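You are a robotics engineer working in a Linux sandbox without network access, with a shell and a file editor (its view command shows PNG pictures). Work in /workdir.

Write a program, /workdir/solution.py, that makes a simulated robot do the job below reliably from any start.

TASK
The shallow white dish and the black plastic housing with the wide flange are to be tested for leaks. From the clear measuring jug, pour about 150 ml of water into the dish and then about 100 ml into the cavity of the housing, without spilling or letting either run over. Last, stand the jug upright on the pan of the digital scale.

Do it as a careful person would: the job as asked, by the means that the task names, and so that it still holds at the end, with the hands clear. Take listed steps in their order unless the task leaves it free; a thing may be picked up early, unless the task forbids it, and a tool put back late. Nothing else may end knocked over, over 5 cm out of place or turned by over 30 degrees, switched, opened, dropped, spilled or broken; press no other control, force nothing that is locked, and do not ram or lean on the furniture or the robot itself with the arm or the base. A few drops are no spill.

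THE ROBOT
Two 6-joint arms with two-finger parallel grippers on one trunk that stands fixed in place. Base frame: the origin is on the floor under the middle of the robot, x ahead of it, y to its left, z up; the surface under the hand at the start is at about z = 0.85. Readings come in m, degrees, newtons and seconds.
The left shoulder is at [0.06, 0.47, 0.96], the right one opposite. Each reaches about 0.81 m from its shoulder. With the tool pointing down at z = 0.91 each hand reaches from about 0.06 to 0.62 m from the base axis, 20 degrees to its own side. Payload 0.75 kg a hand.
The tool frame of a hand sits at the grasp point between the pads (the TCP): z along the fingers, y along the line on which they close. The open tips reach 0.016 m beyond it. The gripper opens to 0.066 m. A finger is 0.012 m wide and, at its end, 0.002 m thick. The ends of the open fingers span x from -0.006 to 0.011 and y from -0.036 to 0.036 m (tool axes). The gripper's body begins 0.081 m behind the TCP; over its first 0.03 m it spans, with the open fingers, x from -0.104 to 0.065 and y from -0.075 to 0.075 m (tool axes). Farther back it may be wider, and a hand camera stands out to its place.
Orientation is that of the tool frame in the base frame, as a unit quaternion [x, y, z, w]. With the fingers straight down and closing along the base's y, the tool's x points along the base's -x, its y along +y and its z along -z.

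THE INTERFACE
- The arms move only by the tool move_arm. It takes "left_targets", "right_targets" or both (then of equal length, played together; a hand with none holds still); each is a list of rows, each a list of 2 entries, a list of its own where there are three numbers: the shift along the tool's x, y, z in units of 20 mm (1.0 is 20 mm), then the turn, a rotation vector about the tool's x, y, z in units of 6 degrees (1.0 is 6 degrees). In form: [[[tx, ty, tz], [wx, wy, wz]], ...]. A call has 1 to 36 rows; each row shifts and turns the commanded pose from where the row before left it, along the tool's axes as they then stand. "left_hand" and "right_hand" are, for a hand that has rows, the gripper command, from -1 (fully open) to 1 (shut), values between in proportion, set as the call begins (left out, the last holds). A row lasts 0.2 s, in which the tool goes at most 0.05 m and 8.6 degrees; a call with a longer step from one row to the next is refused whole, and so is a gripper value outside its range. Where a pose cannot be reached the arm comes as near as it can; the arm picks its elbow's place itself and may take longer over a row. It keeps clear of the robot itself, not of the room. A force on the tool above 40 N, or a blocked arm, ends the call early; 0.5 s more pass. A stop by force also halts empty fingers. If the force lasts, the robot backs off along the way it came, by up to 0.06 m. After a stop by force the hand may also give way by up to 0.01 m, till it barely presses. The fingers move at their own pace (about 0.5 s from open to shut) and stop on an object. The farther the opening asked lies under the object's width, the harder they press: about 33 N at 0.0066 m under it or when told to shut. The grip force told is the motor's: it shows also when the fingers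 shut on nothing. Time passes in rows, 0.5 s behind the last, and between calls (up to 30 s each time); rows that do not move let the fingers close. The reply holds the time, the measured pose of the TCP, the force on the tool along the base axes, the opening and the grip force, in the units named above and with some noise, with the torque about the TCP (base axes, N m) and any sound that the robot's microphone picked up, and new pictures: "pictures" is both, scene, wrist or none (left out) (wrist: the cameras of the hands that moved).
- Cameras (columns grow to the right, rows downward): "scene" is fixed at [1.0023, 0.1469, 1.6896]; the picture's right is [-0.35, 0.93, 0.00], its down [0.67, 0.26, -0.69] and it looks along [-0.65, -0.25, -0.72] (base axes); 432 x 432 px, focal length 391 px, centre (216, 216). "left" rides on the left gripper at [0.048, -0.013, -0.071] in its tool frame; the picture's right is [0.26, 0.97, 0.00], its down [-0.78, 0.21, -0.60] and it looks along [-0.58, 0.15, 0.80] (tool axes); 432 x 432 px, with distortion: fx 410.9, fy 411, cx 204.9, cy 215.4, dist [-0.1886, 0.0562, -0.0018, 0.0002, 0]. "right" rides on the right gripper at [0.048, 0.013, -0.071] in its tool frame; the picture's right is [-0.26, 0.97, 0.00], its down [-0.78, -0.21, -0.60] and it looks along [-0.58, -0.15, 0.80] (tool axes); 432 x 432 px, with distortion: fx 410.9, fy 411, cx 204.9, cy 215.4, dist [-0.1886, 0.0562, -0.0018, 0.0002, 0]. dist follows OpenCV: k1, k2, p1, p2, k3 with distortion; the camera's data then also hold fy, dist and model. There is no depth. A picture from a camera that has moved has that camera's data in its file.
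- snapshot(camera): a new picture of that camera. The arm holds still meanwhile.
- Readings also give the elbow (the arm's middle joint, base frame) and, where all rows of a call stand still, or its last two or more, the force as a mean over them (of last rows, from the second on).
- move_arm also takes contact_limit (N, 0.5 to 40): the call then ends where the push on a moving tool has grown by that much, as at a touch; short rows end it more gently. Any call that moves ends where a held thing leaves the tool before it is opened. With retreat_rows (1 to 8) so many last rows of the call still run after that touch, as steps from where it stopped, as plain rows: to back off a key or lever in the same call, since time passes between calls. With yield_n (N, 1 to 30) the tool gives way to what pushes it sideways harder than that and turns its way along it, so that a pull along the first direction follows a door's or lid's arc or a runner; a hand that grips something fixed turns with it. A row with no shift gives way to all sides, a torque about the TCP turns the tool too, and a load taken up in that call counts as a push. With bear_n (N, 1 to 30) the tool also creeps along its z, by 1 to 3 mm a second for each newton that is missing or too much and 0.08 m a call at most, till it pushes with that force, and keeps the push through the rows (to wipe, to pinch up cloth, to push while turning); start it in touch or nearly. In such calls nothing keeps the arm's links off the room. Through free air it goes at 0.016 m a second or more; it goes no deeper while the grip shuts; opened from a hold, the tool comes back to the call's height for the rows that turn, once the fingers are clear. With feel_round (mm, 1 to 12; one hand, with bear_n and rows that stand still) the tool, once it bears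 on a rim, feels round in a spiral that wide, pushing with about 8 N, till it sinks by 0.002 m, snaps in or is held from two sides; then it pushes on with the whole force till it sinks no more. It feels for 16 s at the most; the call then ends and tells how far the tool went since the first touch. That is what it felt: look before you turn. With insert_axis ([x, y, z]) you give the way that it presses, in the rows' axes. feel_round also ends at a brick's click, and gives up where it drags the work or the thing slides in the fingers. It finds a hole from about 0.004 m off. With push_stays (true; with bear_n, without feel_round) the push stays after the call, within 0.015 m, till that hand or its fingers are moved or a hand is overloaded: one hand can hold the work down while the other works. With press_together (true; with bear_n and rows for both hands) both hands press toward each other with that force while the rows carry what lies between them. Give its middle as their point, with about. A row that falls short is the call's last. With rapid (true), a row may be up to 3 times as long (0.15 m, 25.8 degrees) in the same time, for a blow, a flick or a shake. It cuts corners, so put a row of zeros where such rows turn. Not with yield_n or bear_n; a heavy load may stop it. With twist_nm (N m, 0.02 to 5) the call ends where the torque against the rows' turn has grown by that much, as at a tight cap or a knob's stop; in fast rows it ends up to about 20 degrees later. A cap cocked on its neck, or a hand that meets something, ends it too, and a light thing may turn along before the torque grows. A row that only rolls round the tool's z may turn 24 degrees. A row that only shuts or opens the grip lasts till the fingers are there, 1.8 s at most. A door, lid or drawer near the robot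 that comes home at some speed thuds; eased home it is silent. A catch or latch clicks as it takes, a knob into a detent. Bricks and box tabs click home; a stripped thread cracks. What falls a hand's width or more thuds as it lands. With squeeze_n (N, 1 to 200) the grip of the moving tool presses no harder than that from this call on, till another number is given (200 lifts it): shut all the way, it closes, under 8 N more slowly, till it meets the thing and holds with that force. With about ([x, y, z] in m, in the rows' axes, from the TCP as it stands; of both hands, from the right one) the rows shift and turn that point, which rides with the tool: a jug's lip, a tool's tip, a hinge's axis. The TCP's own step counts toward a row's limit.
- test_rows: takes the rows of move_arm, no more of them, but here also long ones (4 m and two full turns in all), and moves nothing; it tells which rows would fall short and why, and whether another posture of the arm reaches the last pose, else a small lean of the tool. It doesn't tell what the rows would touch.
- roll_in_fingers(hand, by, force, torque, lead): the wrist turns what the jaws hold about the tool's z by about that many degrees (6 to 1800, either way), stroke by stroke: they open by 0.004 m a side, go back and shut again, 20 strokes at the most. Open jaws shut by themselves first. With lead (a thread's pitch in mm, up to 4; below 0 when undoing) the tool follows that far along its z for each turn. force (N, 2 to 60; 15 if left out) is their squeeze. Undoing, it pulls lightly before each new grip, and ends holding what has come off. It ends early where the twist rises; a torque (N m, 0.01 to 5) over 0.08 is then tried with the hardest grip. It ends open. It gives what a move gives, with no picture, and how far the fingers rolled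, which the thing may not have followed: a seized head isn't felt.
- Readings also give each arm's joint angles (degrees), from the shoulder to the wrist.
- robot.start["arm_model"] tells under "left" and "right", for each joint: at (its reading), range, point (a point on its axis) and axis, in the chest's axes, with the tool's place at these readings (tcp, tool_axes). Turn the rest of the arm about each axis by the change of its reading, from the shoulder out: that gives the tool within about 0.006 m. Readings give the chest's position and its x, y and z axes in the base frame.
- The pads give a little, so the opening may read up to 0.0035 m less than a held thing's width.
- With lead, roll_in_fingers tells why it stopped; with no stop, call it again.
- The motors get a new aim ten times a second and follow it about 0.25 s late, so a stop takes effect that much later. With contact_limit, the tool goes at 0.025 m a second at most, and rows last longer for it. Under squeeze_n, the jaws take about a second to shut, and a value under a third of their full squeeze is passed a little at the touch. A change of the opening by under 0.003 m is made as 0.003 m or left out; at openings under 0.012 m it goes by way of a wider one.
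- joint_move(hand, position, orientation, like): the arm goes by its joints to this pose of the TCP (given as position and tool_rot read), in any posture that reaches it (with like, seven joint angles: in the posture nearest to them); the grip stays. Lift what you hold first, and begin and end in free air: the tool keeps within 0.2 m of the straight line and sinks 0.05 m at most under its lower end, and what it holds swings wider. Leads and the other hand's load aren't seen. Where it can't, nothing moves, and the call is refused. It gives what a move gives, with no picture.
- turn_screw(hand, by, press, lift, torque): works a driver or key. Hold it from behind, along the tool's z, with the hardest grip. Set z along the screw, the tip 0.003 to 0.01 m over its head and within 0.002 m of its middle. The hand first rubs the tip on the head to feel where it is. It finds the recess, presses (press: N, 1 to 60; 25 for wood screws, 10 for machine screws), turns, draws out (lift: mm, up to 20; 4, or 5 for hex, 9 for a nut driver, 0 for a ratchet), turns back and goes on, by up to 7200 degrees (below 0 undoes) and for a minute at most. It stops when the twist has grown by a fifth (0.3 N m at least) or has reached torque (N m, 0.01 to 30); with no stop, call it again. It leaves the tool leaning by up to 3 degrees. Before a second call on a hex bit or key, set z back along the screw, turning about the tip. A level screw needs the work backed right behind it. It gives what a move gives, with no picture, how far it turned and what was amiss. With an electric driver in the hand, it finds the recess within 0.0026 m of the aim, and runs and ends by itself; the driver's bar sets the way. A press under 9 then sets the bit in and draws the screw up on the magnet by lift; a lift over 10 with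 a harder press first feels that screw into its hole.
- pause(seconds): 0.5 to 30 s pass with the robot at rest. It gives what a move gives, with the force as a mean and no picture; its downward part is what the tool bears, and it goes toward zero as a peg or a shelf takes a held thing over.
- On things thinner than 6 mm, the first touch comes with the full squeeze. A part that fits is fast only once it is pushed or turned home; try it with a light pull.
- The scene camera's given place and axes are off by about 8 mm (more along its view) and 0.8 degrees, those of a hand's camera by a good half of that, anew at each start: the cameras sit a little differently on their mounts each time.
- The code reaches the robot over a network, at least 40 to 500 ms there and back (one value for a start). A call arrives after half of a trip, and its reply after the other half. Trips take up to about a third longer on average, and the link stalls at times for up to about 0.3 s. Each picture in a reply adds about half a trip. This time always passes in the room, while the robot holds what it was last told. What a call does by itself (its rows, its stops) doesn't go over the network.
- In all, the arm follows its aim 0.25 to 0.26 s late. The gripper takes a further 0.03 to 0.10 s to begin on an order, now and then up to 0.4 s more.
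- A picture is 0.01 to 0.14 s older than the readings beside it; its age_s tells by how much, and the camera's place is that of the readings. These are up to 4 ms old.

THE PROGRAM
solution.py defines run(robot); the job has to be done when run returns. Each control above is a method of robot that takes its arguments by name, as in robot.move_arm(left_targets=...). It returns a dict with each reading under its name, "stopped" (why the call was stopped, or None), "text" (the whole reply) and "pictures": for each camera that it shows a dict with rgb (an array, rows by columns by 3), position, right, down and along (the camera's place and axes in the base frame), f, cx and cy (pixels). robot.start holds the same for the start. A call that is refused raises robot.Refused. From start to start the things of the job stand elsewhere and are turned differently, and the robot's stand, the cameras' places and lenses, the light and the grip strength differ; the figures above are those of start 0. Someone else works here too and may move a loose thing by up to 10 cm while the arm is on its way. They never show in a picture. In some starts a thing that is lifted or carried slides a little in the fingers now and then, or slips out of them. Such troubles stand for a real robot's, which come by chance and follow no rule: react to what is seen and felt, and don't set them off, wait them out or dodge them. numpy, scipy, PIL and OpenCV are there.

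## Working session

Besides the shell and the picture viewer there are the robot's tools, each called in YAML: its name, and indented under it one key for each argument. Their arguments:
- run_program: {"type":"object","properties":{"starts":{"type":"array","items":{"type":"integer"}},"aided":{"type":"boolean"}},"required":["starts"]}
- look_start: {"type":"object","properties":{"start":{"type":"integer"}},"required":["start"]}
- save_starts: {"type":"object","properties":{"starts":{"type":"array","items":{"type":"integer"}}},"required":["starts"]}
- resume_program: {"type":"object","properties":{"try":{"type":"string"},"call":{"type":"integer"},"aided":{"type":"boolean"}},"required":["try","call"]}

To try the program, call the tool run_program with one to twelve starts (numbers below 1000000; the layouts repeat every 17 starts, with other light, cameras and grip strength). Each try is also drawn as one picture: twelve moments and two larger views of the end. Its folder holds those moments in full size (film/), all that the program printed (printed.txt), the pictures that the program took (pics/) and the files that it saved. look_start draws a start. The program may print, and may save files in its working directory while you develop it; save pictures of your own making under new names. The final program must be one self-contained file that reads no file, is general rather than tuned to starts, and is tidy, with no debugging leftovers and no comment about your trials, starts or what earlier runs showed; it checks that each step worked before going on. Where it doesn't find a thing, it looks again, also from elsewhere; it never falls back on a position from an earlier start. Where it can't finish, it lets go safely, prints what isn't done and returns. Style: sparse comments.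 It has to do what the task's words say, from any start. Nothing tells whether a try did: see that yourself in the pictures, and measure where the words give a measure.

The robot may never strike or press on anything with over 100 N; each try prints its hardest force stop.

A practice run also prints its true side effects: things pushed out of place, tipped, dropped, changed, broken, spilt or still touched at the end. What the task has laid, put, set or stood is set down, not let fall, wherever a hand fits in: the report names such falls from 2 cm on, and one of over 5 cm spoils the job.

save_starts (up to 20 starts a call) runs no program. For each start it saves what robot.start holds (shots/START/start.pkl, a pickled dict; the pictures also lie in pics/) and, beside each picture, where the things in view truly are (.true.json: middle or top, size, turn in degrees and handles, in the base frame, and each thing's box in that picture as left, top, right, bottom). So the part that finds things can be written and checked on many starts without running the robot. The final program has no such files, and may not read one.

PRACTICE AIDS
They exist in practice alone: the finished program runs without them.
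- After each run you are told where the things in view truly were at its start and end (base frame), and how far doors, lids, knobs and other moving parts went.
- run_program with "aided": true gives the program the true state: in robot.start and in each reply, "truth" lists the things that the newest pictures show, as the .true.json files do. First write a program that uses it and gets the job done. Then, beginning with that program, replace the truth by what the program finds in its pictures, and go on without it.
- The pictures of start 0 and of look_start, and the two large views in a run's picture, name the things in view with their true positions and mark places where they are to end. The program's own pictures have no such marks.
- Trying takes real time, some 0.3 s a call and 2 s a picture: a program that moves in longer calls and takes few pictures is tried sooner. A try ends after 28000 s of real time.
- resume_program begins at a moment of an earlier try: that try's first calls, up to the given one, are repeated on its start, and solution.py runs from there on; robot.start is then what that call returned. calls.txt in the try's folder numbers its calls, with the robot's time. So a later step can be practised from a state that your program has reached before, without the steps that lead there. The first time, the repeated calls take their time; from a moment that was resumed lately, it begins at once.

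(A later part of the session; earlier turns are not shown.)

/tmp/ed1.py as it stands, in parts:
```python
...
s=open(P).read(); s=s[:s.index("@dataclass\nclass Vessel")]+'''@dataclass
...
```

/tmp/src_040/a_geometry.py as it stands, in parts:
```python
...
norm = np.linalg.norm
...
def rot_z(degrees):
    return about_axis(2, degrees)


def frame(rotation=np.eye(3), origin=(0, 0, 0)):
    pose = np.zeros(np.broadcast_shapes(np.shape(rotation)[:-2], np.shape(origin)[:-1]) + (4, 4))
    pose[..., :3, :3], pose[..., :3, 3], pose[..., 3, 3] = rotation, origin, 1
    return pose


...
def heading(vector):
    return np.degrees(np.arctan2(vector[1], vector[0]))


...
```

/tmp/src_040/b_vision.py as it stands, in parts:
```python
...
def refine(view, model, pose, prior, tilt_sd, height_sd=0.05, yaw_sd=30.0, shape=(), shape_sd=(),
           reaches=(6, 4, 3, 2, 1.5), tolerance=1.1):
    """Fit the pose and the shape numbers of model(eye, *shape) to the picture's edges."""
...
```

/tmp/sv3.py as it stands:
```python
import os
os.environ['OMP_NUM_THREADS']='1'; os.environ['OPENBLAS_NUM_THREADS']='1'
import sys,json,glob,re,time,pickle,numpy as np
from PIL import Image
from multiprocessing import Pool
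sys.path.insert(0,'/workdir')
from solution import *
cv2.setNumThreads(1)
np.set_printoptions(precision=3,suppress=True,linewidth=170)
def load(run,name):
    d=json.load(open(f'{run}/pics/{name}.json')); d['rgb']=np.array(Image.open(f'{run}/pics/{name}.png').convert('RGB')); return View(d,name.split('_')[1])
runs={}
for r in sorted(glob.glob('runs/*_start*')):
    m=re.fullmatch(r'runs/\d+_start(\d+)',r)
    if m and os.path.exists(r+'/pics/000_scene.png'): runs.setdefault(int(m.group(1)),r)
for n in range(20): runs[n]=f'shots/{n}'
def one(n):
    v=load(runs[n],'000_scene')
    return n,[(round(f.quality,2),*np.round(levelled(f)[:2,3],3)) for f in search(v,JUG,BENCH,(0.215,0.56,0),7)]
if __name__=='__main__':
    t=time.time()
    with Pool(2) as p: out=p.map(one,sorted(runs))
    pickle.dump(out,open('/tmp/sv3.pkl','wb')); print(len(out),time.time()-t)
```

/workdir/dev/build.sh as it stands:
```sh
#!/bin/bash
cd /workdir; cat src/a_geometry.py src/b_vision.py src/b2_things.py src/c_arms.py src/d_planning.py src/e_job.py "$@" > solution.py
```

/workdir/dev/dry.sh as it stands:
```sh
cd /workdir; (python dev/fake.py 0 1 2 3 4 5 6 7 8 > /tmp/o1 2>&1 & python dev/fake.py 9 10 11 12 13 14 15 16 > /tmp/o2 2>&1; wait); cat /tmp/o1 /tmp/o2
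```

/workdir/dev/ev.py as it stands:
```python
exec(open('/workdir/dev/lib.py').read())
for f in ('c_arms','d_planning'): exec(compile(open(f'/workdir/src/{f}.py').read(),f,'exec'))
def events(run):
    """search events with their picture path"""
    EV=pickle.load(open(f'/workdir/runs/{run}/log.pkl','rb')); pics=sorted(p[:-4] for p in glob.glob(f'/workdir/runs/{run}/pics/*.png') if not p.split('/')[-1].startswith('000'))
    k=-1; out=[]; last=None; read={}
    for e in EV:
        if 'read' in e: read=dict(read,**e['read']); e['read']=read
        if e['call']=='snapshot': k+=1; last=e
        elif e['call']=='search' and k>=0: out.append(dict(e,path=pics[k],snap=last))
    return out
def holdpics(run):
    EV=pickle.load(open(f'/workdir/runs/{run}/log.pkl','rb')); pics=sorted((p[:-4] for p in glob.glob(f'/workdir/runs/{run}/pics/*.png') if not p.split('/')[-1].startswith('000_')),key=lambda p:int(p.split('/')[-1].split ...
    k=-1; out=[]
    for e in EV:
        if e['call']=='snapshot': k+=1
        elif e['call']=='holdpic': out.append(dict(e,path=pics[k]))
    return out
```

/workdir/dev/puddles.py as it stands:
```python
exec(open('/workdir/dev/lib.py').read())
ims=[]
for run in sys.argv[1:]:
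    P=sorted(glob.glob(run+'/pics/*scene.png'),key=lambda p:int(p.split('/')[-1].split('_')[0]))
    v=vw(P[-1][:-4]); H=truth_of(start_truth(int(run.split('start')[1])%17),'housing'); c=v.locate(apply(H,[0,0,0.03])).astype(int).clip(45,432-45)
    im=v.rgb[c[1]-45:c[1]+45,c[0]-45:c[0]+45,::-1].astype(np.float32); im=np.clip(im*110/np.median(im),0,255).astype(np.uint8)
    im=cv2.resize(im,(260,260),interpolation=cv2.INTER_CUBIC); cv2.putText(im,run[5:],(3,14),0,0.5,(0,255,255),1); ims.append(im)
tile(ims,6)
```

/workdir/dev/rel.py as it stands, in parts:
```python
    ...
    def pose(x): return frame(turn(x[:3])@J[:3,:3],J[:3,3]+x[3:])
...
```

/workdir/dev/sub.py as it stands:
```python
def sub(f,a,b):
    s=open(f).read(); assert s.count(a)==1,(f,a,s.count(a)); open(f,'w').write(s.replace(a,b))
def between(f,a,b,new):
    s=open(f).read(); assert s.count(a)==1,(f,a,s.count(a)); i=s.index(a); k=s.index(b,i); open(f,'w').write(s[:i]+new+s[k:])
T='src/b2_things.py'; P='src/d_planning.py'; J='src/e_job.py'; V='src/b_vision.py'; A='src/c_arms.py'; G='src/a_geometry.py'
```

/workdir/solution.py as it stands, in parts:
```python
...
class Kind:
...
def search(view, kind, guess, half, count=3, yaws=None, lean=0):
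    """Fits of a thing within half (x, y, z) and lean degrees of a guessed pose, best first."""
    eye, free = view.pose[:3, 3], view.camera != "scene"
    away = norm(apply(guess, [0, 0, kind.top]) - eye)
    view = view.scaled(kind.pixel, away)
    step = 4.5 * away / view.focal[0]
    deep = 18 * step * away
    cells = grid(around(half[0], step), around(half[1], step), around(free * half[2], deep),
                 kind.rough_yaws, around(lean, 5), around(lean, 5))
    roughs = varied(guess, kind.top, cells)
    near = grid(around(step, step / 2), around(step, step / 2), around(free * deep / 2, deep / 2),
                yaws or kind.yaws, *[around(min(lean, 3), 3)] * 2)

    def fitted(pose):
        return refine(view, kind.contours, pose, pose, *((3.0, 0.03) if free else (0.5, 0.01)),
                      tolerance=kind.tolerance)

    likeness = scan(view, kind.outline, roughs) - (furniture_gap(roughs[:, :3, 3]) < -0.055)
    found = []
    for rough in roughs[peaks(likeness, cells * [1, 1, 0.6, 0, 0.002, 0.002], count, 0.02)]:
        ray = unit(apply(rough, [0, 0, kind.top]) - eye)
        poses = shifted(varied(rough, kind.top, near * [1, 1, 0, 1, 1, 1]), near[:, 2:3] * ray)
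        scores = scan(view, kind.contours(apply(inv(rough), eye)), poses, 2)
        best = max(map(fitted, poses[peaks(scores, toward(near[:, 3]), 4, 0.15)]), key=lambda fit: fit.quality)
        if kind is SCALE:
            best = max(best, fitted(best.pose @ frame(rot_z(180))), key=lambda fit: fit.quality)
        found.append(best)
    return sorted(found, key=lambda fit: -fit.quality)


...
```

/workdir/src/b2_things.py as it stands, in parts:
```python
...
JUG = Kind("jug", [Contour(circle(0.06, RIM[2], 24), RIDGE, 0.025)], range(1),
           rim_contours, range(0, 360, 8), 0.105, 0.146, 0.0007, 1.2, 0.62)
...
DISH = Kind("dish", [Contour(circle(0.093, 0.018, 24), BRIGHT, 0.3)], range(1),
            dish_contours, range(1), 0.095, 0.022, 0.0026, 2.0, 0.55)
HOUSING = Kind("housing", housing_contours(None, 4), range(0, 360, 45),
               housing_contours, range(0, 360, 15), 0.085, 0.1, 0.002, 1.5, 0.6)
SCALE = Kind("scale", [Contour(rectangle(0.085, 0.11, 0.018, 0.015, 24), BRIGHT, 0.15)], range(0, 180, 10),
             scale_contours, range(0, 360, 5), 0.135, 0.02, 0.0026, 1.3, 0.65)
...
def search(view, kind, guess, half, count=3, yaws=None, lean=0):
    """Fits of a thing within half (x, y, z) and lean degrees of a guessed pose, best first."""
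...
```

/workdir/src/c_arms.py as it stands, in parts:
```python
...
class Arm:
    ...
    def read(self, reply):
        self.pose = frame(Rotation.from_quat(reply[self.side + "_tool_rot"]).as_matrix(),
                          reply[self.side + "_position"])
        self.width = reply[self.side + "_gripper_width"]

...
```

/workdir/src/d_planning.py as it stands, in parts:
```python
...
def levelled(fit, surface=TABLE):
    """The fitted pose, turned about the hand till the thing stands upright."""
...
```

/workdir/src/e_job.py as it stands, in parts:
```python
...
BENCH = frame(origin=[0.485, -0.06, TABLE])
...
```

```bash
cd /workdir; cat dev/fake.py | head -70; sh dev/build.sh dev/log.py; time sh dev/dry.sh; python dev/fake.py 240 230 19 2>&1 | tail; sh dev/build.sh
```

```text
# kinematic dry run with truth-based sightings
import pickle,json,sys,time,os,builtins
exec(open('/workdir/dev/lib.py').read())
for f in ('c_arms','d_planning','e_job'): exec(compile(open(f'/workdir/src/{f}.py').read(),f,'exec'))
class Fake:
    class Refused(Exception): pass
    def __init__(s,n,seed=0,move=0):
        s.start=pickle.load(open(f'/workdir/shots/{n}/start.pkl','rb')); T=start_truth(n); s.rng=np.random.default_rng(seed)
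        s.P={K:truth_of(T,K.name) for K in (JUG,DISH,HOUSING,SCALE)}; s.t=0; s.held=None; s.pics=0; s.V=330; s.got={DISH:0,HOUSING:0}; s.calls=0; s.worst=9
        s.T={h:frame(Rotation.from_quat(s.start[h+'_tool_rot']).as_matrix(),s.start[h+'_position']) for h in('left','right')}
        s.w={'left':.066,'right':.066}; s.press=0; s.err=s.rng.normal(2,1.5); s.log=[]; s.q3=99
    def reply(s):
        r=dict(stopped=None,text='',time_s=s.t,pictures=s.start['pictures']); s.calls+=1
        for h,T in s.T.items():
            T=shifted(T,s.press*UP) if s.held and s.held[0]==h else T
            r.update({h+'_tool_rot':Rotation.from_matrix(T[:3,:3]).as_quat(),h+'_position':T[:3,3],h+'_gripper_width':s.w[h],h+'_force':[0,0,0],h+'_grip_force':0})
        return r
    def snapshot(s,camera):
        s.t+=0.5; s.pics+=1; r=s.reply(); p=dict(s.start['pictures'][camera])
        if camera!='scene':
            C=s.T[camera]@CAMERA[camera]; p.update(position=C[:3,3],right=C[:3,0],down=C[:3,1],along=C[:3,2])
        r['pictures']={camera:p}; return r
    def pause(s,seconds): s.t+=seconds+0.4; return s.reply()
    def move_arm(s,**k):
        for h in s.T:
            if h+'_hand' in k:
                if k[h+'_hand']>0.9: s.held=(h,frame(turn(np.radians(s.rng.normal(0,[3.5,2,5]))))@inv(s.T[h])@s.P[JUG]); s.w[h]=0.003
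                else:
                    s.w[h]=0.033*(1-k[h+'_hand'])
                    if s.held and s.held[0]==h: s.held=None; s.press=0
            rows=k.get(h+'_targets',[]); assert len(rows)<=36
            for t,w in rows:
                assert norm(t)<=2.5 and norm(w)*6<=8.6,(t,w)
                s.T[h]=s.T[h]@frame(turn(np.radians(w)*6),np.array(t)*0.02); s.t+=0.2
                q=joints(h,s.T[h])
                if not (np.all(q>=LOWEST) and np.all(q<=HIGHEST)): print('LIMIT',h,q)
                if s.held and s.held[0]==h:
                    s.q3=min(s.q3,q[2]); J=s.T[h]@s.held[1]; x,y=J[:2,3]; floor=PLATE if x<0.21 else 0.868 if norm(J[:2,3]-s.P[SCALE][:2,3])<0.1 else TABLE
                    s.press=max(0,floor-J[2,3]); s.P[JUG]=J=shifted(J,s.press*UP)
                    keep=np.interp(angle_between(J[:3,2],UP)-s.err,TILTS,KEPT)
                    if keep<s.V:
                        K=min(s.got,key=lambda K:norm(apply(J,LIP)[:2]-s.P[K][:2,3])); s.got[K]+=s.V-keep; s.V=keep
                        if norm(apply(J,LIP)[:2]-s.P[K][:2,3])>(0.065 if K is DISH else 0.035): print('SPILL')
        s.t+=0.9; return s.reply()
def search(view,kind,guess,half,count=3,yaws=None,lean=0):
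    kind=JUG if kind is WEIGHED else kind; P=F.P[kind]; pts=apply(inv(view.pose)@P,circle(min(kind.radius,0.09) if kind is not JUG else 0.06,kind.top if kind is not HOUSING else 0.076,24)); seen=(view.pixels(view.project(pts))[2]&(pts[:,2]>0)).mean()
    ok=np.all(np.abs(P[:2,3]-guess[:2,3])<np.array(half[:2])+0.01) and seen>0.2
    return [Sighting(view,P.copy() if ok else guess,np.zeros(0),np.array([0.9 if ok else 0.2]),(0.9 if ok else 0.2)*seen**.5)]
def fit_water(rim,sd):
    lv=np.linspace(0.003,0.1,200); return Sighting(rim.view,rim.pose,np.array([np.interp(F.V,volume_at(lv),lv),*(-rim.pose[2,:2]/rim.pose[2,2])]),np.array([rim.support[0],1,1,1]),rim.quality)
def finger_height(fits,grip): return 0.0
def lip_chart(views,jugs,hand):
    c=views[1].locate(apply(F.P[JUG],LIP)); r,k=np.indices((432,432)); vis=unhidden(views[1].pose[:3,3],apply(jugs[1],NEAR_LIP),hand[:,:3],hand[:,3]+0.007).mean()
    ray=unit(apply(jugs[1],LIP)-views[1].pose[:3,3])
    if not any(l.startswith(views[1].camera[0]+':') for l in F.log): F.log.append('%s:%.1f/f%.1f/e%d'%(views[1].camera[0],vis,-ray@jugs[1][:3,2],-np.degrees(np.arcsin(ray[2]))))
    return 0.8*vis*np.exp(-((k-c[0])**2+(r-c[1])**2)/400)
def wrapm(name,fmt):
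    f=getattr(Job,name)
    def g(self,*a,**k):
        r=f(self,*a,**k); F.log.append(fmt(self,a,r)); return r
    setattr(Job,name,g)
wrapm('pick',lambda j,a,r:'pick(%s%d/%d)'%(a[0][0][0],*a[0][1:]))
wrapm('pour',lambda j,a,r:'pour(c%d m%.2f l%d q%d)'%(a[1].course,a[1].merit,1000*norm(a[1].mouth-j.places[a[0].kind][:3,3]),F.q3)+(setattr(F,'q3',99) or ''))
class Lookout:
    def __init__(s,view,inside,black): s.camera=view.camera; s.plain=np.ones((432,432),bool); s.V=F.V
    def sees_water(s,view): return F.V<s.V-0.01
wrapm('set_down',lambda j,a,r:'down')
_route=route
def route(start,goals,spread,safety):
    c=_route(start,goals,spread,safety)
0 pick(r57/35) pour(c300 m0.72 l19 q68) down pick(l35/0) s:0.9/f0.3/e46 r:1.0/f0.9/e33 pour(c250 m0.64 l0 q72) down pick(r-35/0) | dish: 158 ml housing: 103 ml Done. | t 293 pics 68 calls 184 cpu 5
1 pick(r35/12) pour(c300 m0.61 l19 q59) pour(c300 m0.61 l19 q59) down pick(l35/0) s:0.7/f0.4/e51 r:1.0/f1.0/e33 pour(c240 m0.58 l0 q60) down pick(r-35/0) | dish: 152 ml housing: 104 ml Done. | t 334 pics 78 calls 209 cpu 6
2 pick(r35/24) pour(c330 m0.51 l43 q63) down pick(l35/0) s:0.9/f0.3/e40 r:1.0/f1.0/e25 pour(c230 m0.59 l0 q61) down pick(r-35/0) | dish: 157 ml housing: 102 ml Done. | t 292 pics 68 calls 184 cpu 5
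3 pick(r-35/12) [look/measure -0.01@0] pour(c120 m0.61 l34 q60) pour(c120 m0.61 l34 q60) pour(c120 m0.61 l34 q61) down pick(l35/0) s:0.3/f0.2/e63 r:1.0/f0.9/e34 pour(c240 m0.36 l0 q58) down pick(r-35/0) | dish: 154 ml housing: 104 ml Done. | t 418 pics 103 calls 264 cpu 8
4 pick(r35/12) pour(c280 m0.66 l34 q66) down pick(l35/0) s:1.0/f0.4/e36 r:1.0/f0.9/e34 pour(c250 m0.78 l0 q66) down pick(r-35/0) | dish: 161 ml housing: 104 ml Done. | t 297 pics 64 calls 177 cpu 5
5 pick(r35/24) pour(c300 m0.72 l19 q63) down pick(l35/0) s:1.0/f0.5/e35 r:1.0/f0.9/e33 pour(c250 m0.71 l0 q55) down pick(r-35/0) | dish: 156 ml housing: 102 ml Done. | t 306 pics 62 calls 176 cpu 5
6 pick(r-35/24) pour(c120 m0.61 l34 q61) pour(c120 m0.61 l34 q61) pour(c120 m0.61 l34 q62) down pick(l35/12) s:0.8/f0.3/e51 r:1.0/f1.0/e25 pour(c240 m0.56 l0 q59) down pick(r-35/0) | dish: 154 ml housing: 104 ml Done. | t 374 pics 85 calls 230 cpu 7
7 pick(r-57/35) pour(c140 m0.60 l34 q70) down pick(l35/24) s:1.0/f0.8/e29 r:0.9/f0.9/e25 pour(c270 m0.65 l0 q67) | dish: 161 ml housing: 104 ml Done. | t 261 pics 65 calls 167 cpu 4
8 pick(r35/12) pour(c300 m0.73 l0 q59) down pick(l35/0) s:0.9/f0.3/e46 r:1.0/f1.0/e33 pour(c250 m0.63 l0 q60) down pick(r-35/0) | dish: 155 ml housing: 101 ml Done. | t 286 pics 56 calls 161 cpu 4
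9 pick(r57/35) pour(c290 m0.61 l47 q73) down pick(l35/0) s:0.5/f0.3/e56 r:1.0/f1.0/e33 pour(c250 m0.50 l0 q72) down pick(r-35/0) | dish: 156 ml housing: 102 ml Done. | t 305 pics 66 calls 180 cpu 5
10 pick(r57/35) [look/measure -0.92@0] pour(c300 m0.66 l35 q70) down pick(l35/0) s:1.0/f0.3/e39 r:1.0/f1.0/e33 pour(c240 m0.69 l0 q70) down pick(r-35/0) | dish: 156 ml housing: 101 ml Done. | t 287 pics 60 calls 169 cpu 5
11 pick(r-35/12) [look/measure -1.29@0] pour(c110 m0.68 l19 q60) down pick(l35/24) s:0.9/f0.5/e51 r:1.0/f1.0/e25 pour(c250 m0.64 l0 q61) down pick(r-35/0) | dish: 160 ml housing: 104 ml Done. | t 292 pics 68 calls 184 cpu 5
12 pick(r-35/24) pour(c130 m0.66 l34 q65) down pick(l35/0) s:1.0/f0.4/e29 r:1.0/f1.0/e33 pour(c240 m0.73 l0 q63) down pick(l-35/0) | dish: 153 ml housing: 100 ml Done. | t 295 pics 66 calls 180 cpu 5
13 pick(r-57/35) pour(c150 m0.72 l20 q71) pour(c150 m0.72 l20 q73) pour(c150 m0.72 l20 q75) down pick(l35/0) s:0.5/f0.2/e58 r:1.0/f1.0/e33 pour(c240 m0.38 l0 q74) down pick(l-35/0) | dish: 154 ml housing: 102 ml Done. | t 401 pics 93 calls 245 cpu 7
14 pick(r57/35) pour(c280 m0.61 l48 q76) pour(c280 m0.61 l48 q79) down pick(l35/0) s:1.0/f0.3/e34 r:1.0/f0.9/e33 pour(c250 m0.73 l0 q80) down pick(r-35/0) | dish: 148 ml housing: 104 ml Done. | t 343 pics 79 calls 212 cpu 6
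15 pick(r57/35) pour(c300 m0.53 l47 q69) down pick(l35/0) s:1.0/f0.6/e38 r:1.0/f1.0/e26 pour(c210 m0.74 l0 q65) | dish: 155 ml housing: 101 ml Done. | t 247 pics 55 calls 147 cpu 5
16 pick(r35/12) pour(c290 m0.72 l19 q63) down pick(l35/12) s:0.8/f0.7/e41 r:0.8/f0.9/e25 pour(c240 m0.32 l0 q49) down pick(r-35/0) | dish: 159 ml housing: 104 ml Done. | t 286 pics 64 calls 176 cpu 5
240 pick(r35/24) [look/measure -1.44@0] pour(c330 m0.59 l31 q66) pour(c330 m0.60 l31 q65) down pick(l35/0) s:0.5/f0.1/e58 r:1.0/f0.9/e34 pour(c230 m0.35 l0 q59) down pick(r-35/0) | dish: 152 ml housing: 104 ml Done. | t 369 pics 90 calls 231 cpu 5
230 pick(r57/35) pour(c290 m0.63 l35 q71) down pick(l35/0) s:1.0/f0.6/e24 r:1.0/f1.0/e25 pour(c220 m0.79 l0 q73) down pick(r-35/0) | dish: 159 ml housing: 103 ml Done. | t 298 pics 68 calls 185 cpu 4
19 pick(r35/24) [look/measure -1.39@0] pour(c330 m0.54 l43 q65) down pick(l35/12) s:0.5/f0.3/e67 r:1.0/f1.0/e25 pour(c240 m0.44 l0 q66) down pick(r-35/0) | dish: 154 ml housing: 100 ml Done. | t 301 pics 68 calls 184 cpu 5
real	0m48.800s
user	1m17.357s
sys	0m11.954s
```

```bash
cd /workdir; cat > /tmp/sv5.py <<'EOF'
exec(open('/tmp/sv3.py').read().split('def one')[0])
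truth={}
names={'measuring jug':'jug','weighing dish':'dish','plastic housing':'housing','digital scale':'scale'}
for n in range(20):
    for f in glob.glob(f'shots/{n}/pics/*.true.json'):
        for t in json.load(open(f))['things']:
            if t['name'] in names: truth[n%17,names[t['name']]]=np.array(t['centre'][:2])
def one(n):
    v=load(runs[n],'000_scene'); s=[]
    for kind in (JUG,SCALE,DISH,HOUSING):
        f=search(v,kind,BENCH,(0.215,0.56,0),5)[0]; p=levelled(f); e=norm(p[:2,3]-truth[n%17,kind.name])
        flip=kind is SCALE and abs(heading(p[:3,0]))>20
        if e>0.06 or f.quality<kind.sure or flip: s.append('%s q%.2f e%.0f%s%s'%(kind.name,f.quality,1000*e,' FLIP'*flip,' FALSE!!'*bool(e>0.06 and f.quality>kind.sure)))
    if s: print(n,s,flush=True)
    return n
if __name__=='__main__':
    t=time.time()
    with Pool(2) as p: out=list(p.imap(one,sorted(runs)[::-1]))
    print(len(out),time.time()-t)
EOF
timeout 210 python /tmp/sv5.py
```

```text
multiprocessing.pool.RemoteTraceback: 
"""
Traceback (most recent call last):
  File "/tmp/sv5.py", line 13, in one
    if e>0.06 or f.quality<kind.sure or flip: s.append('%s q%.2f e%.0f%s%s'%(kind.name,f.quality,1000*e,' FLIP'*flip,' FALSE!!'*bool(e>0.06 and f.quality>kind.sure)))
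                                                                                                        ~~~~~~~^~~~~
TypeError: can't multiply sequence by non-int of type 'numpy.bool'
"""

The above exception was the direct cause of the following exception:

Traceback (most recent call last):
  File "/tmp/sv5.py", line 18, in <module>
    with Pool(2) as p: out=list(p.imap(one,sorted(runs)[::-1]))
                           ~~~~^^^^^^^^^^^^^^^^^^^^^^^^^^^^^^^^
TypeError: can't multiply sequence by non-int of type 'numpy.bool'
```

```bash
cd /workdir; sed -i "s/' FLIP'\*flip/' FLIP'*bool(flip)/" /tmp/sv5.py; timeout 200 python /tmp/sv5.py
```

```text
232 ['scale q0.81 e34 FLIP']
230 ['jug q0.47 e14']
231 ['jug q0.62 e7']
225 ['jug q0.57 e34']
223 ['jug q0.51 e55']
111 ['jug q0.50 e6']
84 ['jug q0.46 e23']
76 ['jug q0.55 e29']
61 ['jug q0.59 e16']
53 ['jug q0.58 e20']
48 ['jug q0.58 e896']
31 ['jug q0.59 e22']
25 ['jug q0.60 e36']
8 ['jug q0.60 e22']
2 ['jug q0.44 e7']
1 ['jug q0.47 e11']
118 182.3730103969574
```

```bash
cd /workdir; cat > /tmp/sv6.py <<'EOF'
exec(open('/tmp/sv3.py').read().split('def one')[0])
def one(n):
    v=load(runs[n],'000_scene')
    f=search(v,SCALE,BENCH,(0.215,0.56,0),3)[0]
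    g=refine(f.view,SCALE.contours,f.pose@frame(rot_z(180)),f.pose@frame(rot_z(180)),0.5,0.01,tolerance=SCALE.tolerance)
    return n,round(heading(f.pose[:3,0])),round(f.support[1],2),round(g.support[1],2)
if __name__=='__main__':
    with Pool(2) as p: out=p.map(one,sorted(runs))
    for o in sorted(out,key=lambda o:o[2]-o[3])[:14]: print(*o)
    Image.open('runs/040_start232/pics/000_scene.png').resize((864,864),Image.BICUBIC).save('/tmp/a.png')
EOF
timeout 100 python /tmp/sv6.py
```

```text
232 -180 0.0 0.81
31 0 0.36 0.0
135 0 0.85 0.43
217 1 0.99 0.52
16 1 0.58 0.0
127 0 0.58 0.0
234 0 1.0 0.33
53 0 0.68 0.0
210 0 0.75 0.0
222 0 1.0 0.22
230 0 0.83 0.0
8 0 0.88 0.0
60 0 0.88 0.0
65 0 0.88 0.0
```

View /tmp/a.png

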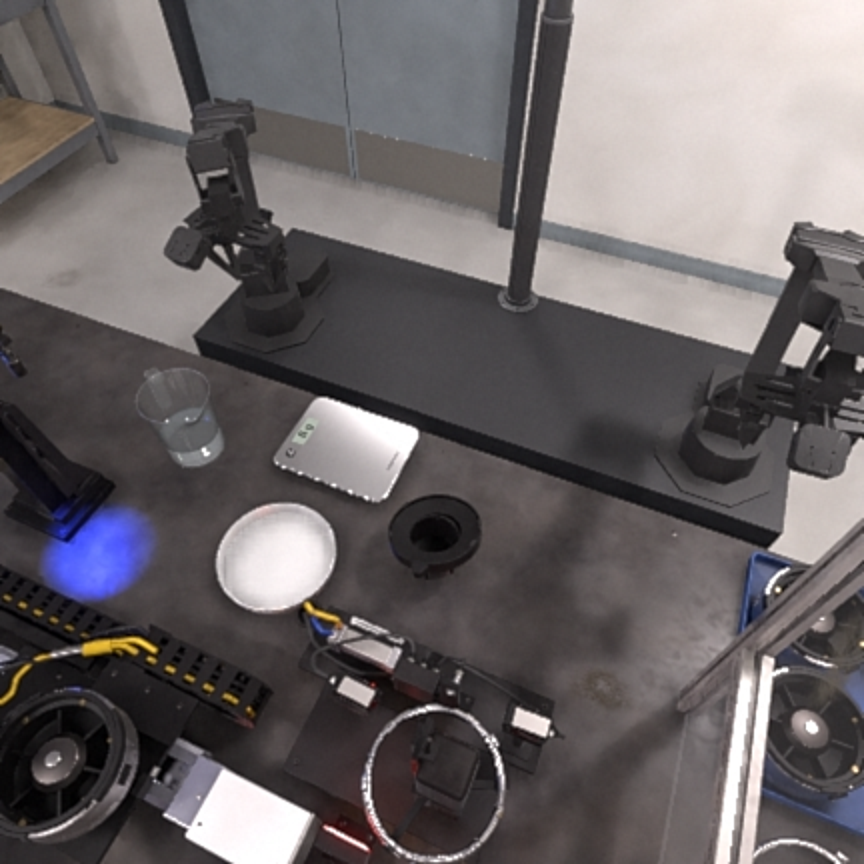

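```bash
cd /workdir; python - <<'EOF'
exec(open('dev/sub.py').read())
sub(T,'''fitted(best.pose @ frame(rot_z(180))), key=lambda fit: fit.quality)''','''fitted(best.pose @ frame(rot_z(180))), key=lambda fit: fit.support.sum())''')
EOF
sh dev/build.sh; cat > /tmp/sv7.py <<'EOF'
exec(open('/tmp/sv3.py').read().split('def one')[0])
def one(n):
    f=search(load(runs[n],'000_scene'),SCALE,BENCH,(0.215,0.56,0),5)[0]
    return round(f.quality,2),n,round(heading(f.pose[:3,0]))
if __name__=='__main__':
    with Pool(2) as p: out=p.map(one,sorted(runs))
    print(sorted(out)[:5],[o for o in out if abs(o[2])>10])
EOF
timeout 100 python /tmp/sv7.py; grep -c "dbg\|truth" solution.py; python -m pyflakes solution.py 2>&1 | head; awk 'length>120' solution.py | wc -l; cp solution.py /tmp/final_041.py
```

```text
[(np.float64(0.77), 53, 0), (np.float64(0.77), 109, 0), (np.float64(0.77), 240, 1), (np.float64(0.79), 232, 1), (np.float64(0.83), 16, 1)] []
0
python3.13: No module named pyflakes
0
```

run_program:
  starts: [257,247,235,236,237,238,239,241,242,243]

```text
start 257: the program ran to its end; ended at 511 s after 295 calls; force stops 0; side effects: none; picture: runs/042_start257/film.png
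truly, at the start (base frame, m): measuring jug middle [0.443, -0.46, 0.922], turned 47.0 degrees; weighing dish middle [0.549, -0.12, 0.861], turned -96.0 degrees; plastic housing middle [0.4, 0.102, 0.9], turned 15.0 degrees; digital scale pan top [0.325, -0.107, 0.868], turned 0.0 degrees; digital scale tare button middle [0.38, -0.211, 0.869], slid to -0.0 (shut 0.0, open 0.002); digital scale middle [0.325, -0.125, 0.859], turned 0.0 degrees; round part middle [0.349, 0.691, 0.884], turned -150.0 degrees; round part middle [0.515, 0.691, 0.884], turned -160.0 degrees; infeed tray middle [0.43, 0.773, 0.862], turned -90.0 degrees
truly, at the end (base frame, m): measuring jug middle [0.336, -0.106, 0.94], turned 11.0 degrees; weighing dish middle [0.549, -0.12, 0.861], turned -96.0 degrees; plastic housing middle [0.4, 0.102, 0.9], turned 15.0 degrees; digital scale pan top [0.325, -0.107, 0.868], turned 0.0 degrees; round part middle [0.349, 0.691, 0.884], turned -150.0 degrees; digital scale middle [0.325, -0.125, 0.859], turned 0.0 degrees
truly, parts that move: digital scale tare button slides from 0 (shut) to 2 (open) mm: -0 at the start, -0 to -0 on the way, -0 at the end; gauge button slides from 0 (shut) to 4 (open) mm: -0 at the start, -0 to -0 on the way, -0 at the end; last chain link turns from -4 (shut) to 46 (open) degrees: -0 at the start, -0 to -0 on the way, -0 at the end; read button slides from 0 (shut) to 4 (open) mm: -0 at the start, -0 to -0 on the way, -0 at the end; twelfth chain link turns from -4 (shut) to 46 (open) degrees: -0 at the start, -0 to -0 on the way, -0 at the end; clamp switch turns from 0 (shut) to 60 (open) degrees: 0 at the start, 0 to 0 on the way, 0 at the end; eleventh chain link turns from -4 (shut) to 46 (open) degrees: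 -0 at the start, -0 to -0 on the way, -0 at the end; left stake button slides from 0 (shut) to 4 (open) mm: -0 at the start, -0 to -0 on the way, -0 at the end
dish: 167 ml
housing: 100 ml
Done.

start 247: the program ran to its end; ended at 304 s after 187 calls; force stops 0; side effects: none; picture: runs/042_start247/film.png
truly, at the start (base frame, m): measuring jug middle [0.387, -0.292, 0.922], turned 6.0 degrees; weighing dish middle [0.596, -0.081, 0.861], turned -100.0 degrees; plastic housing middle [0.346, 0.32, 0.9], turned -118.0 degrees; digital scale pan top [0.325, -0.048, 0.868], turned 0.0 degrees; digital scale middle [0.325, -0.066, 0.859], turned 0.0 degrees; digital scale tare button middle [0.38, -0.152, 0.869], slid to -0.0 (shut 0.0, open 0.002)
truly, at the end (base frame, m): measuring jug middle [0.337, -0.054, 0.94], turned -21.0 degrees; weighing dish middle [0.596, -0.081, 0.861], turned -100.0 degrees; plastic housing middle [0.346, 0.32, 0.9], turned -118.0 degrees; digital scale pan top [0.325, -0.048, 0.868], turned 0.0 degrees; digital scale tare button middle [0.38, -0.152, 0.869], slid to -0.0 (shut 0.0, open 0.002)
truly, parts that move: digital scale tare button slides from 0 (shut) to 2 (open) mm: -0 at the start, -0 to -0 on the way, -0 at the end; last chain link turns from -4 (shut) to 46 (open) degrees: -0 at the start, -0 to -0 on the way, -0 at the end; twelfth chain link turns from -4 (shut) to 46 (open) degrees: -0 at the start, -0 to -0 on the way, -0 at the end; tenth chain link turns from -4 (shut) to 46 (open) degrees: 0 at the start, 0 to 0 on the way, 0 at the end; ninth chain link turns from -4 (shut) to 46 (open) degrees: 0 at the start, 0 to 0 on the way, 0 at the end; first chain link turns from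 -4 (shut) to 46 (open) degrees: 1.5 at the start, 1.5 to 1.5 on the way, 1.5 at the end; eighth chain link turns from -4 (shut) to 46 (open) degrees: 0 at the start, 0 to 0 on the way, 0 at the end; seventh chain link turns from -4 (shut) to 46 (open) degrees: -0 at the start, -0 to -0 on the way, -0 at the end
dish: 152 ml
housing: 98 ml
Done.

start 235: the program ran to its end; ended at 412 s after 240 calls; force stops 0; side effects: none; picture: runs/042_start235/film.png
truly, at the start (base frame, m): measuring jug middle [0.38, -0.4, 0.922], turned -72.0 degrees; weighing dish middle [0.638, -0.21, 0.861], turned 119.0 degrees; plastic housing middle [0.366, 0.224, 0.9], turned -58.0 degrees; digital scale pan top [0.325, -0.138, 0.868], turned 0.0 degrees; digital scale tare button middle [0.38, -0.242, 0.869], slid to -0.0 (shut 0.0, open 0.002); digital scale middle [0.325, -0.156, 0.859], turned 0.0 degrees; round part middle [0.349, 0.591, 0.884], turned -150.0 degrees; round part middle [0.515, 0.591, 0.884], turned -160.0 degrees; infeed tray middle [0.43, 0.673, 0.862], turned -90.0 degrees; round part middle [0.349, 0.758, 0.884], turned -135.0 degrees
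truly, at the end (base frame, m): measuring jug middle [0.343, -0.129, 0.94], turned 37.0 degrees; weighing dish middle [0.638, -0.21, 0.861], turned 119.0 degrees; plastic housing middle [0.366, 0.224, 0.9], turned -58.0 degrees; round part middle [0.349, 0.591, 0.884], turned -150.0 degrees; digital scale tare button middle [0.38, -0.242, 0.869], slid to -0.0 (shut 0.0, open 0.002); digital scale middle [0.325, -0.156, 0.859], turned 0.0 degrees; round part middle [0.515, 0.591, 0.884], turned -160.0 degrees; infeed tray middle [0.43, 0.673, 0.862], turned -90.0 degrees; round part middle [0.349, 0.758, 0.884], turned -135.0 degrees
truly, parts that move: digital scale tare button slides from 0 (shut) to 2 (open) mm: -0 at the start, -0 to -0 on the way, -0 at the end; first chain link turns from -4 (shut) to 46 (open) degrees: 1.5 at the start, 1.5 to 1.5 on the way, 1.5 at the end; eleventh chain link turns from -4 (shut) to 46 (open) degrees: -0 at the start, -0 to -0 on the way, -0 at the end; second chain link turns from -4 (shut) to 46 (open) degrees: -1.7 at the start, -1.7 to -1.7 on the way, -1.7 at the end; twelfth chain link turns from -4 (shut) to 46 (open) degrees: -0 at the start, -0 to -0 on the way, -0 at the end; tenth chain link turns from -4 (shut) to 46 (open) degrees: 0 at the start, 0 to 0 on the way, 0 at the end; last chain link turns from -4 (shut) to 46 (open) degrees: -0 at the start, -0 to -0 on the way, -0 at the end; ninth chain link turns from -4 (shut) to 46 (open) degrees: 0 at the start, 0 to 0 on the way, 0 at the end
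dish: 153 ml
housing: 102 ml
Done.

start 236: the program ran to its end; ended at 276 s after 166 calls; force stops 0; side effects: none; picture: runs/042_start236/film.png
truly, at the start (base frame, m): measuring jug middle [0.399, -0.28, 0.922], turned -156.0 degrees; weighing dish middle [0.581, -0.032, 0.861], turned 179.0 degrees; plastic housing middle [0.358, 0.301, 0.9], turned 36.0 degrees; digital scale pan top [0.325, 0.043, 0.868], turned 0.0 degrees; digital scale tare button middle [0.38, -0.061, 0.869], slid to -0.0 (shut 0.0, open 0.002); digital scale middle [0.325, 0.025, 0.859], turned 0.0 degrees
truly, at the end (base frame, m): measuring jug middle [0.335, 0.058, 0.94], turned 58.0 degrees; weighing dish middle [0.581, -0.032, 0.861], turned 179.0 degrees; plastic housing middle [0.358, 0.301, 0.9], turned 36.0 degrees; gauge button middle [0.54, -0.655, 0.915], slid to -0.0 (shut 0.0, open 0.004)
truly, parts that move: digital scale tare button slides from 0 (shut) to 2 (open) mm: -0 at the start, -0 to -0 on the way, -0 at the end; last chain link turns from -4 (shut) to 46 (open) degrees: -0 at the start, -0 to -0 on the way, -0 at the end; twelfth chain link turns from -4 (shut) to 46 (open) degrees: -0 at the start, -0 to -0 on the way, -0 at the end; eleventh chain link turns from -4 (shut) to 46 (open) degrees: -0 at the start, -0 to -0 on the way, -0 at the end; tenth chain link turns from -4 (shut) to 46 (open) degrees: 0 at the start, 0 to 0 on the way, 0 at the end; ninth chain link turns from -4 (shut) to 46 (open) degrees: 0 at the start, 0 to 0 on the way, 0 at the end; first chain link turns from -4 (shut) to 46 (open) degrees: 1.5 at the start, 1.5 to 1.5 on the way, 1.5 at the end; second chain link turns from -4 (shut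) to 46 (open) degrees: -1.7 at the start, -1.7 to -1.7 on the way, -1.7 at the end
dish: 144 ml
housing: 96 ml
Done.

start 237: the program ran to its end; ended at 1011 s after 437 calls; force stops 0; side effects: none; picture: runs/042_start237/film.png
truly, at the start (base frame, m): measuring jug middle [0.385, -0.459, 0.922], turned 113.0 degrees; weighing dish middle [0.585, -0.2, 0.861], turned -179.0 degrees; plastic housing middle [0.435, 0.08, 0.9], turned -24.0 degrees; digital scale pan top [0.325, -0.124, 0.868], turned 0.0 degrees; digital scale tare button middle [0.38, -0.228, 0.869], slid to -0.0 (shut 0.0, open 0.002); round part middle [0.349, 0.641, 0.884], turned -150.0 degrees; digital scale middle [0.325, -0.142, 0.859], turned 0.0 degrees; round part middle [0.515, 0.641, 0.884], turned -160.0 degrees; infeed tray middle [0.43, 0.723, 0.862], turned -90.0 degrees; round part middle [0.349, 0.808, 0.884], turned -135.0 degrees
truly, at the end (base frame, m): measuring jug middle [0.338, -0.112, 0.94], turned 24.0 degrees; weighing dish middle [0.585, -0.2, 0.861], turned -179.0 degrees; plastic housing middle [0.435, 0.08, 0.9], turned -24.0 degrees; digital scale pan top [0.325, -0.124, 0.868], turned 0.0 degrees; digital scale tare button middle [0.38, -0.228, 0.869], slid to -0.0 (shut 0.0, open 0.002); round part middle [0.349, 0.641, 0.884], turned -150.0 degrees; digital scale middle [0.325, -0.142, 0.859], turned 0.0 degrees; round part middle [0.515, 0.641, 0.884], turned -160.0 degrees
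truly, parts that move: digital scale tare button slides from 0 (shut) to 2 (open) mm: -0 at the start, -0 to -0 on the way, -0 at the end; left stake button slides from 0 (shut) to 4 (open) mm: -0 at the start, -0 to -0 on the way, -0 at the end; first chain link turns from -4 (shut) to 46 (open) degrees: 1.5 at the start, 1.5 to 1.5 on the way, 1.5 at the end; second chain link turns from -4 (shut) to 46 (open) degrees: -1.7 at the start, -1.7 to -1.7 on the way, -1.7 at the end; third chain link turns from -4 (shut) to 46 (open) degrees: 44.4 at the start, 44.4 to 44.4 on the way, 44.4 at the end; fourth chain link turns from -4 (shut) to 46 (open) degrees: 45.6 at the start, 45.6 to 45.6 on the way, 45.6 at the end; fifth chain link turns from -4 (shut) to 46 (open) degrees: 45.6 at the start, 45.6 to 45.6 on the way, 45.6 at the end; seventh chain link turns from -4 (shut) to 46 (open) degrees: -0 at the start, -0 to -0 on the way, -0 at the end
dish: 155 ml
housing: 101 ml
Done.

start 238: the program ran to its end; ended at 329 s after 212 calls; force stops 0; side effects: none; picture: runs/042_start238/film.png
truly, at the start (base frame, m): measuring jug middle [0.482, -0.369, 0.922], turned 17.0 degrees; weighing dish middle [0.602, -0.134, 0.861], turned 88.0 degrees; plastic housing middle [0.363, 0.225, 0.9], turned 31.0 degrees; digital scale pan top [0.325, -0.127, 0.868], turned 0.0 degrees; digital scale middle [0.325, -0.145, 0.859], turned 0.0 degrees; digital scale tare button middle [0.38, -0.231, 0.869], slid to -0.0 (shut 0.0, open 0.002)
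truly, at the end (base frame, m): measuring jug middle [0.354, -0.125, 0.94], turned 12.0 degrees; weighing dish middle [0.602, -0.134, 0.861], turned 88.0 degrees; plastic housing middle [0.363, 0.225, 0.9], turned 31.0 degrees; digital scale pan top [0.325, -0.127, 0.868], turned 0.0 degrees; digital scale tare button middle [0.38, -0.231, 0.869], slid to -0.0 (shut 0.0, open 0.002); digital scale middle [0.325, -0.145, 0.859], turned 0.0 degrees
truly, parts that move: digital scale tare button slides from 0 (shut) to 2 (open) mm: -0 at the start, -0 to -0 on the way, -0 at the end; last chain link turns from -4 (shut) to 46 (open) degrees: -0 at the start, -0 to -0 on the way, -0 at the end; twelfth chain link turns from -4 (shut) to 46 (open) degrees: -0 at the start, -0 to -0 on the way, -0 at the end; eleventh chain link turns from -4 (shut) to 46 (open) degrees: -0 at the start, -0 to -0 on the way, -0 at the end; tenth chain link turns from -4 (shut) to 46 (open) degrees: 0 at the start, 0 to 0 on the way, 0 at the end; ninth chain link turns from -4 (shut) to 46 (open) degrees: 0 at the start, 0 to 0 on the way, 0 at the end; first chain link turns from -4 (shut) to 46 (open) degrees: 1.5 at the start, 1.5 to 1.5 on the way, 1.5 at the end; swing clamp turns from 0 (shut) to 90 (open) degrees: 0 at the start, 0 to 0 on the way, 0 at the end
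dish: 164 ml
housing: 98 ml
Done.

start 239: the program ran to its end; ended at 573 s after 279 calls; force stops 0; side effects: none; picture: runs/042_start239/film.png
truly, at the start (base frame, m): measuring jug middle [0.324, -0.396, 0.922], turned 60.0 degrees; weighing dish middle [0.553, -0.159, 0.861], turned -89.0 degrees; plastic housing middle [0.416, 0.126, 0.9], turned 125.0 degrees; digital scale pan top [0.325, -0.117, 0.868], turned 0.0 degrees; digital scale tare button middle [0.38, -0.221, 0.869], slid to -0.0 (shut 0.0, open 0.002); digital scale middle [0.325, -0.135, 0.859], turned 0.0 degrees; round part middle [0.349, 0.691, 0.884], turned -150.0 degrees; round part middle [0.515, 0.691, 0.884], turned -160.0 degrees; infeed tray middle [0.43, 0.773, 0.862], turned -90.0 degrees
truly, at the end (base frame, m): measuring jug middle [0.332, -0.11, 0.94], turned 32.0 degrees; weighing dish middle [0.553, -0.159, 0.861], turned -89.0 degrees; plastic housing middle [0.416, 0.126, 0.9], turned 125.0 degrees; digital scale pan top [0.325, -0.117, 0.868], turned 0.0 degrees; digital scale tare button middle [0.38, -0.221, 0.869], slid to -0.0 (shut 0.0, open 0.002); round part middle [0.349, 0.691, 0.884], turned -150.0 degrees; digital scale middle [0.325, -0.135, 0.859], turned 0.0 degrees; round part middle [0.515, 0.691, 0.884], turned -160.0 degrees
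truly, parts that move: digital scale tare button slides from 0 (shut) to 2 (open) mm: -0 at the start, -0 to -0 on the way, -0 at the end; last chain link turns from -4 (shut) to 46 (open) degrees: -0 at the start, -0 to -0 on the way, -0 at the end; twelfth chain link turns from -4 (shut) to 46 (open) degrees: -0 at the start, -0 to -0 on the way, -0 at the end; eleventh chain link turns from -4 (shut) to 46 (open) degrees: -0 at the start, -0 to -0 on the way, -0 at the end; first chain link turns from -4 (shut) to 46 (open) degrees: 1.5 at the start, 1.5 to 1.5 on the way, 1.5 at the end; tenth chain link turns from -4 (shut) to 46 (open) degrees: 0 at the start, 0 to 0 on the way, 0 at the end; ninth chain link turns from -4 (shut) to 46 (open) degrees: 0 at the start, 0 to 0 on the way, 0 at the end; second chain link turns from -4 (shut) to 46 (open) degrees: -1.7 at the start, -1.7 to -1.7 on the way, -1.7 at the end
dish: 156 ml
housing: 95 ml
Done.

start 241: the program ran to its end; ended at 302 s after 195 calls; force stops 0; side effects: none; picture: runs/042_start241/film.png
truly, at the start (base frame, m): measuring jug middle [0.356, -0.384, 0.922], turned -155.0 degrees; weighing dish middle [0.553, -0.141, 0.861], turned -81.0 degrees; plastic housing middle [0.41, 0.171, 0.9], turned -22.0 degrees; digital scale pan top [0.325, -0.13, 0.868], turned 0.0 degrees; digital scale tare button middle [0.38, -0.234, 0.869], slid to -0.0 (shut 0.0, open 0.002); digital scale middle [0.325, -0.148, 0.859], turned 0.0 degrees
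truly, at the end (base frame, m): measuring jug middle [0.354, -0.13, 0.94], turned 27.0 degrees; weighing dish middle [0.553, -0.141, 0.861], turned -81.0 degrees; plastic housing middle [0.41, 0.171, 0.9], turned -22.0 degrees; digital scale tare button middle [0.38, -0.234, 0.869], slid to -0.0 (shut 0.0, open 0.002); digital scale middle [0.325, -0.148, 0.859], turned 0.0 degrees
truly, parts that move: digital scale tare button slides from 0 (shut) to 2 (open) mm: -0 at the start, -0 to -0 on the way, -0 at the end; last chain link turns from -4 (shut) to 46 (open) degrees: -0 at the start, -0 to -0 on the way, -0 at the end; twelfth chain link turns from -4 (shut) to 46 (open) degrees: -0 at the start, -0 to -0 on the way, -0 at the end; eleventh chain link turns from -4 (shut) to 46 (open) degrees: -0 at the start, -0 to -0 on the way, -0 at the end; first chain link turns from -4 (shut) to 46 (open) degrees: 1.5 at the start, 1.5 to 1.5 on the way, 1.5 at the end; tenth chain link turns from -4 (shut) to 46 (open) degrees: 0 at the start, 0 to 0 on the way, 0 at the end; ninth chain link turns from -4 (shut) to 46 (open) degrees: 0 at the start, 0 to 0 on the way, 0 at the end; second chain link turns from -4 (shut) to 46 (open) degrees: -1.7 at the start, -1.7 to -1.7 on the way, -1.7 at the end
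dish: 145 ml
housing: 106 ml
Done.

start 242: the program ran to its end; ended at 307 s after 196 calls; force stops 0; side effects: none; picture: runs/042_start242/film.png
truly, at the start (base frame, m): measuring jug middle [0.356, -0.437, 0.922], turned -60.0 degrees; weighing dish middle [0.598, -0.196, 0.861], turned -49.0 degrees; plastic housing middle [0.432, 0.206, 0.9], turned 177.0 degrees; digital scale pan top [0.325, -0.122, 0.868], turned 0.0 degrees; digital scale tare button middle [0.38, -0.226, 0.869], slid to -0.0 (shut 0.0, open 0.002); digital scale middle [0.325, -0.14, 0.859], turned 0.0 degrees; round part middle [0.349, 0.691, 0.884], turned -150.0 degrees; round part middle [0.516, 0.691, 0.884], turned -160.0 degrees; infeed tray middle [0.43, 0.773, 0.862], turned -90.0 degrees
truly, at the end (base frame, m): measuring jug middle [0.342, -0.118, 0.94], turned 7.0 degrees; weighing dish middle [0.598, -0.196, 0.861], turned -49.0 degrees; plastic housing middle [0.432, 0.206, 0.9], turned 177.0 degrees; digital scale tare button middle [0.38, -0.226, 0.869], slid to -0.0 (shut 0.0, open 0.002); digital scale middle [0.325, -0.14, 0.859], turned 0.0 degrees
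truly, parts that move: digital scale tare button slides from 0 (shut) to 2 (open) mm: -0 at the start, -0 to -0 on the way, -0 at the end; gauge button slides from 0 (shut) to 4 (open) mm: -0 at the start, -0 to -0 on the way, -0 at the end; read button slides from 0 (shut) to 4 (open) mm: -0 at the start, -0 to -0 on the way, -0 at the end; clamp switch turns from 0 (shut) to 60 (open) degrees: 0 at the start, 0 to 0 on the way, 0 at the end; count button slides from 0 (shut) to 4 (open) mm: -0 at the start, -0 to -0 on the way, -0 at the end; last chain link turns from -4 (shut) to 46 (open) degrees: -0 at the start, -0 to -0 on the way, -0 at the end; twelfth chain link turns from -4 (shut) to 46 (open) degrees: -0 at the start, -0 to -0 on the way, -0 at the end; eleventh chain link turns from -4 (shut) to 46 (open) degrees: -0 at the start, -0 to -0 on the way, -0 at the end
dish: 144 ml
housing: 103 ml
Done.

start 243: the program ran to its end; ended at 287 s after 174 calls; force stops 0; side effects: none; picture: runs/042_start243/film.png
truly, at the start (base frame, m): measuring jug middle [0.364, -0.318, 0.922], turned -81.0 degrees; weighing dish middle [0.57, -0.125, 0.861], turned -17.0 degrees; plastic housing middle [0.37, 0.298, 0.9], turned -46.0 degrees; digital scale pan top [0.325, -0.029, 0.868], turned 0.0 degrees; digital scale middle [0.325, -0.047, 0.859], turned 0.0 degrees; digital scale tare button middle [0.38, -0.133, 0.869], slid to -0.0 (shut 0.0, open 0.002)
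truly, at the end (base frame, m): measuring jug middle [0.334, -0.037, 0.94], turned 94.0 degrees; weighing dish middle [0.57, -0.125, 0.861], turned -18.0 degrees; plastic housing middle [0.37, 0.298, 0.9], turned -46.0 degrees; digital scale pan top [0.325, -0.029, 0.868], turned 0.0 degrees; digital scale tare button middle [0.38, -0.133, 0.869], slid to -0.0 (shut 0.0, open 0.002)
truly, parts that move: digital scale tare button slides from 0 (shut) to 2 (open) mm: -0 at the start, -0 to -0 on the way, -0 at the end; gauge button slides from 0 (shut) to 4 (open) mm: -0 at the start, -0 to -0 on the way, -0 at the end; last chain link turns from -4 (shut) to 46 (open) degrees: -0 at the start, -0 to -0 on the way, -0 at the end; twelfth chain link turns from -4 (shut) to 46 (open) degrees: -0 at the start, -0 to -0 on the way, -0 at the end; eleventh chain link turns from -4 (shut) to 46 (open) degrees: -0 at the start, -0 to -0 on the way, -0 at the end; tenth chain link turns from -4 (shut) to 46 (open) degrees: 0 at the start, 0 to 0 on the way, 0 at the end; first chain link turns from -4 (shut) to 46 (open) degrees: 1.5 at the start, 1.5 to 1.5 on the way, 1.5 at the end; second chain link turns from -4 (shut) to 46 (open) degrees: -1.7 at the start, -1.7 to -1.7 on the way, -1.7 at the end
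dish: 143 ml
housing: 101 ml
Done.
```

```bash
cd /workdir; cmp solution.py /tmp/final_041.py && echo same; python dev/lcd2.py runs/042_*; cp /tmp/a.png /tmp/lcd.png; python dev/puddles.py runs/042_*; cp /tmp/a.png /tmp/pud.png; cat dev/lcd2.py | head -30; python - <<'EOF'
from PIL import Image, ImageDraw
import glob
runs=sorted(glob.glob('runs/042_*'))
im=Image.new('RGB',(400*4,400*3))
for i,r in enumerate(runs):
    c=Image.open(r+'/film.png').crop((120,600,520,1000)); ImageDraw.Draw(c).text((4,4),r[-3:],fill='red'); im.paste(c,(400*(i%4),400*(i//4)))
im.save('/tmp/ends.png')
EOF
```

```text
same
exec(open('/workdir/dev/ev.py').read())
ims=[]
for run in sys.argv[1:]:
    run=run.rstrip('/').split('/')[-1]; P=sorted(glob.glob(f'/workdir/runs/{run}/pics/*scene.png'))[-1][:-4]; v=vw(P); v0=vw(f'/workdir/runs/{run}/pics/000_scene')
    fit=search(v0,SCALE,frame(origin=[0.485,-0.06,TABLE]),(0.215,0.56,0))[0]; S=fit.pose
    q=np.array([[-.05,-.07,.018],[.03,-.07,.018],[.03,-.11,.018],[-.05,-.11,.018]])
    uv=v.project(apply(inv(v.pose)@S,q)).astype(np.float32)
    H=cv2.getPerspectiveTransform(uv,np.float32([[0,0],[240,0],[240,120],[0,120]]))
    im=cv2.warpPerspective(v.rgb[...,::-1].copy(),H,(240,120),flags=cv2.INTER_LANCZOS4); im=cv2.addWeighted(im,2.0,cv2.GaussianBlur(im,(0,0),6),-1.0,0)
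    try: V=[l for l in open(f'/workdir/runs/{run}/dbg.txt') if 'measure V=' in l][-1].split('V=')[1].split()[0]
    except OSError: V=''
    cv2.putText(im,run.split('start')[1]+' '+V,(4,14),0,0.5,(0,0,255),1,cv2.LINE_AA); ims.append(im)
tile(ims,4)
```

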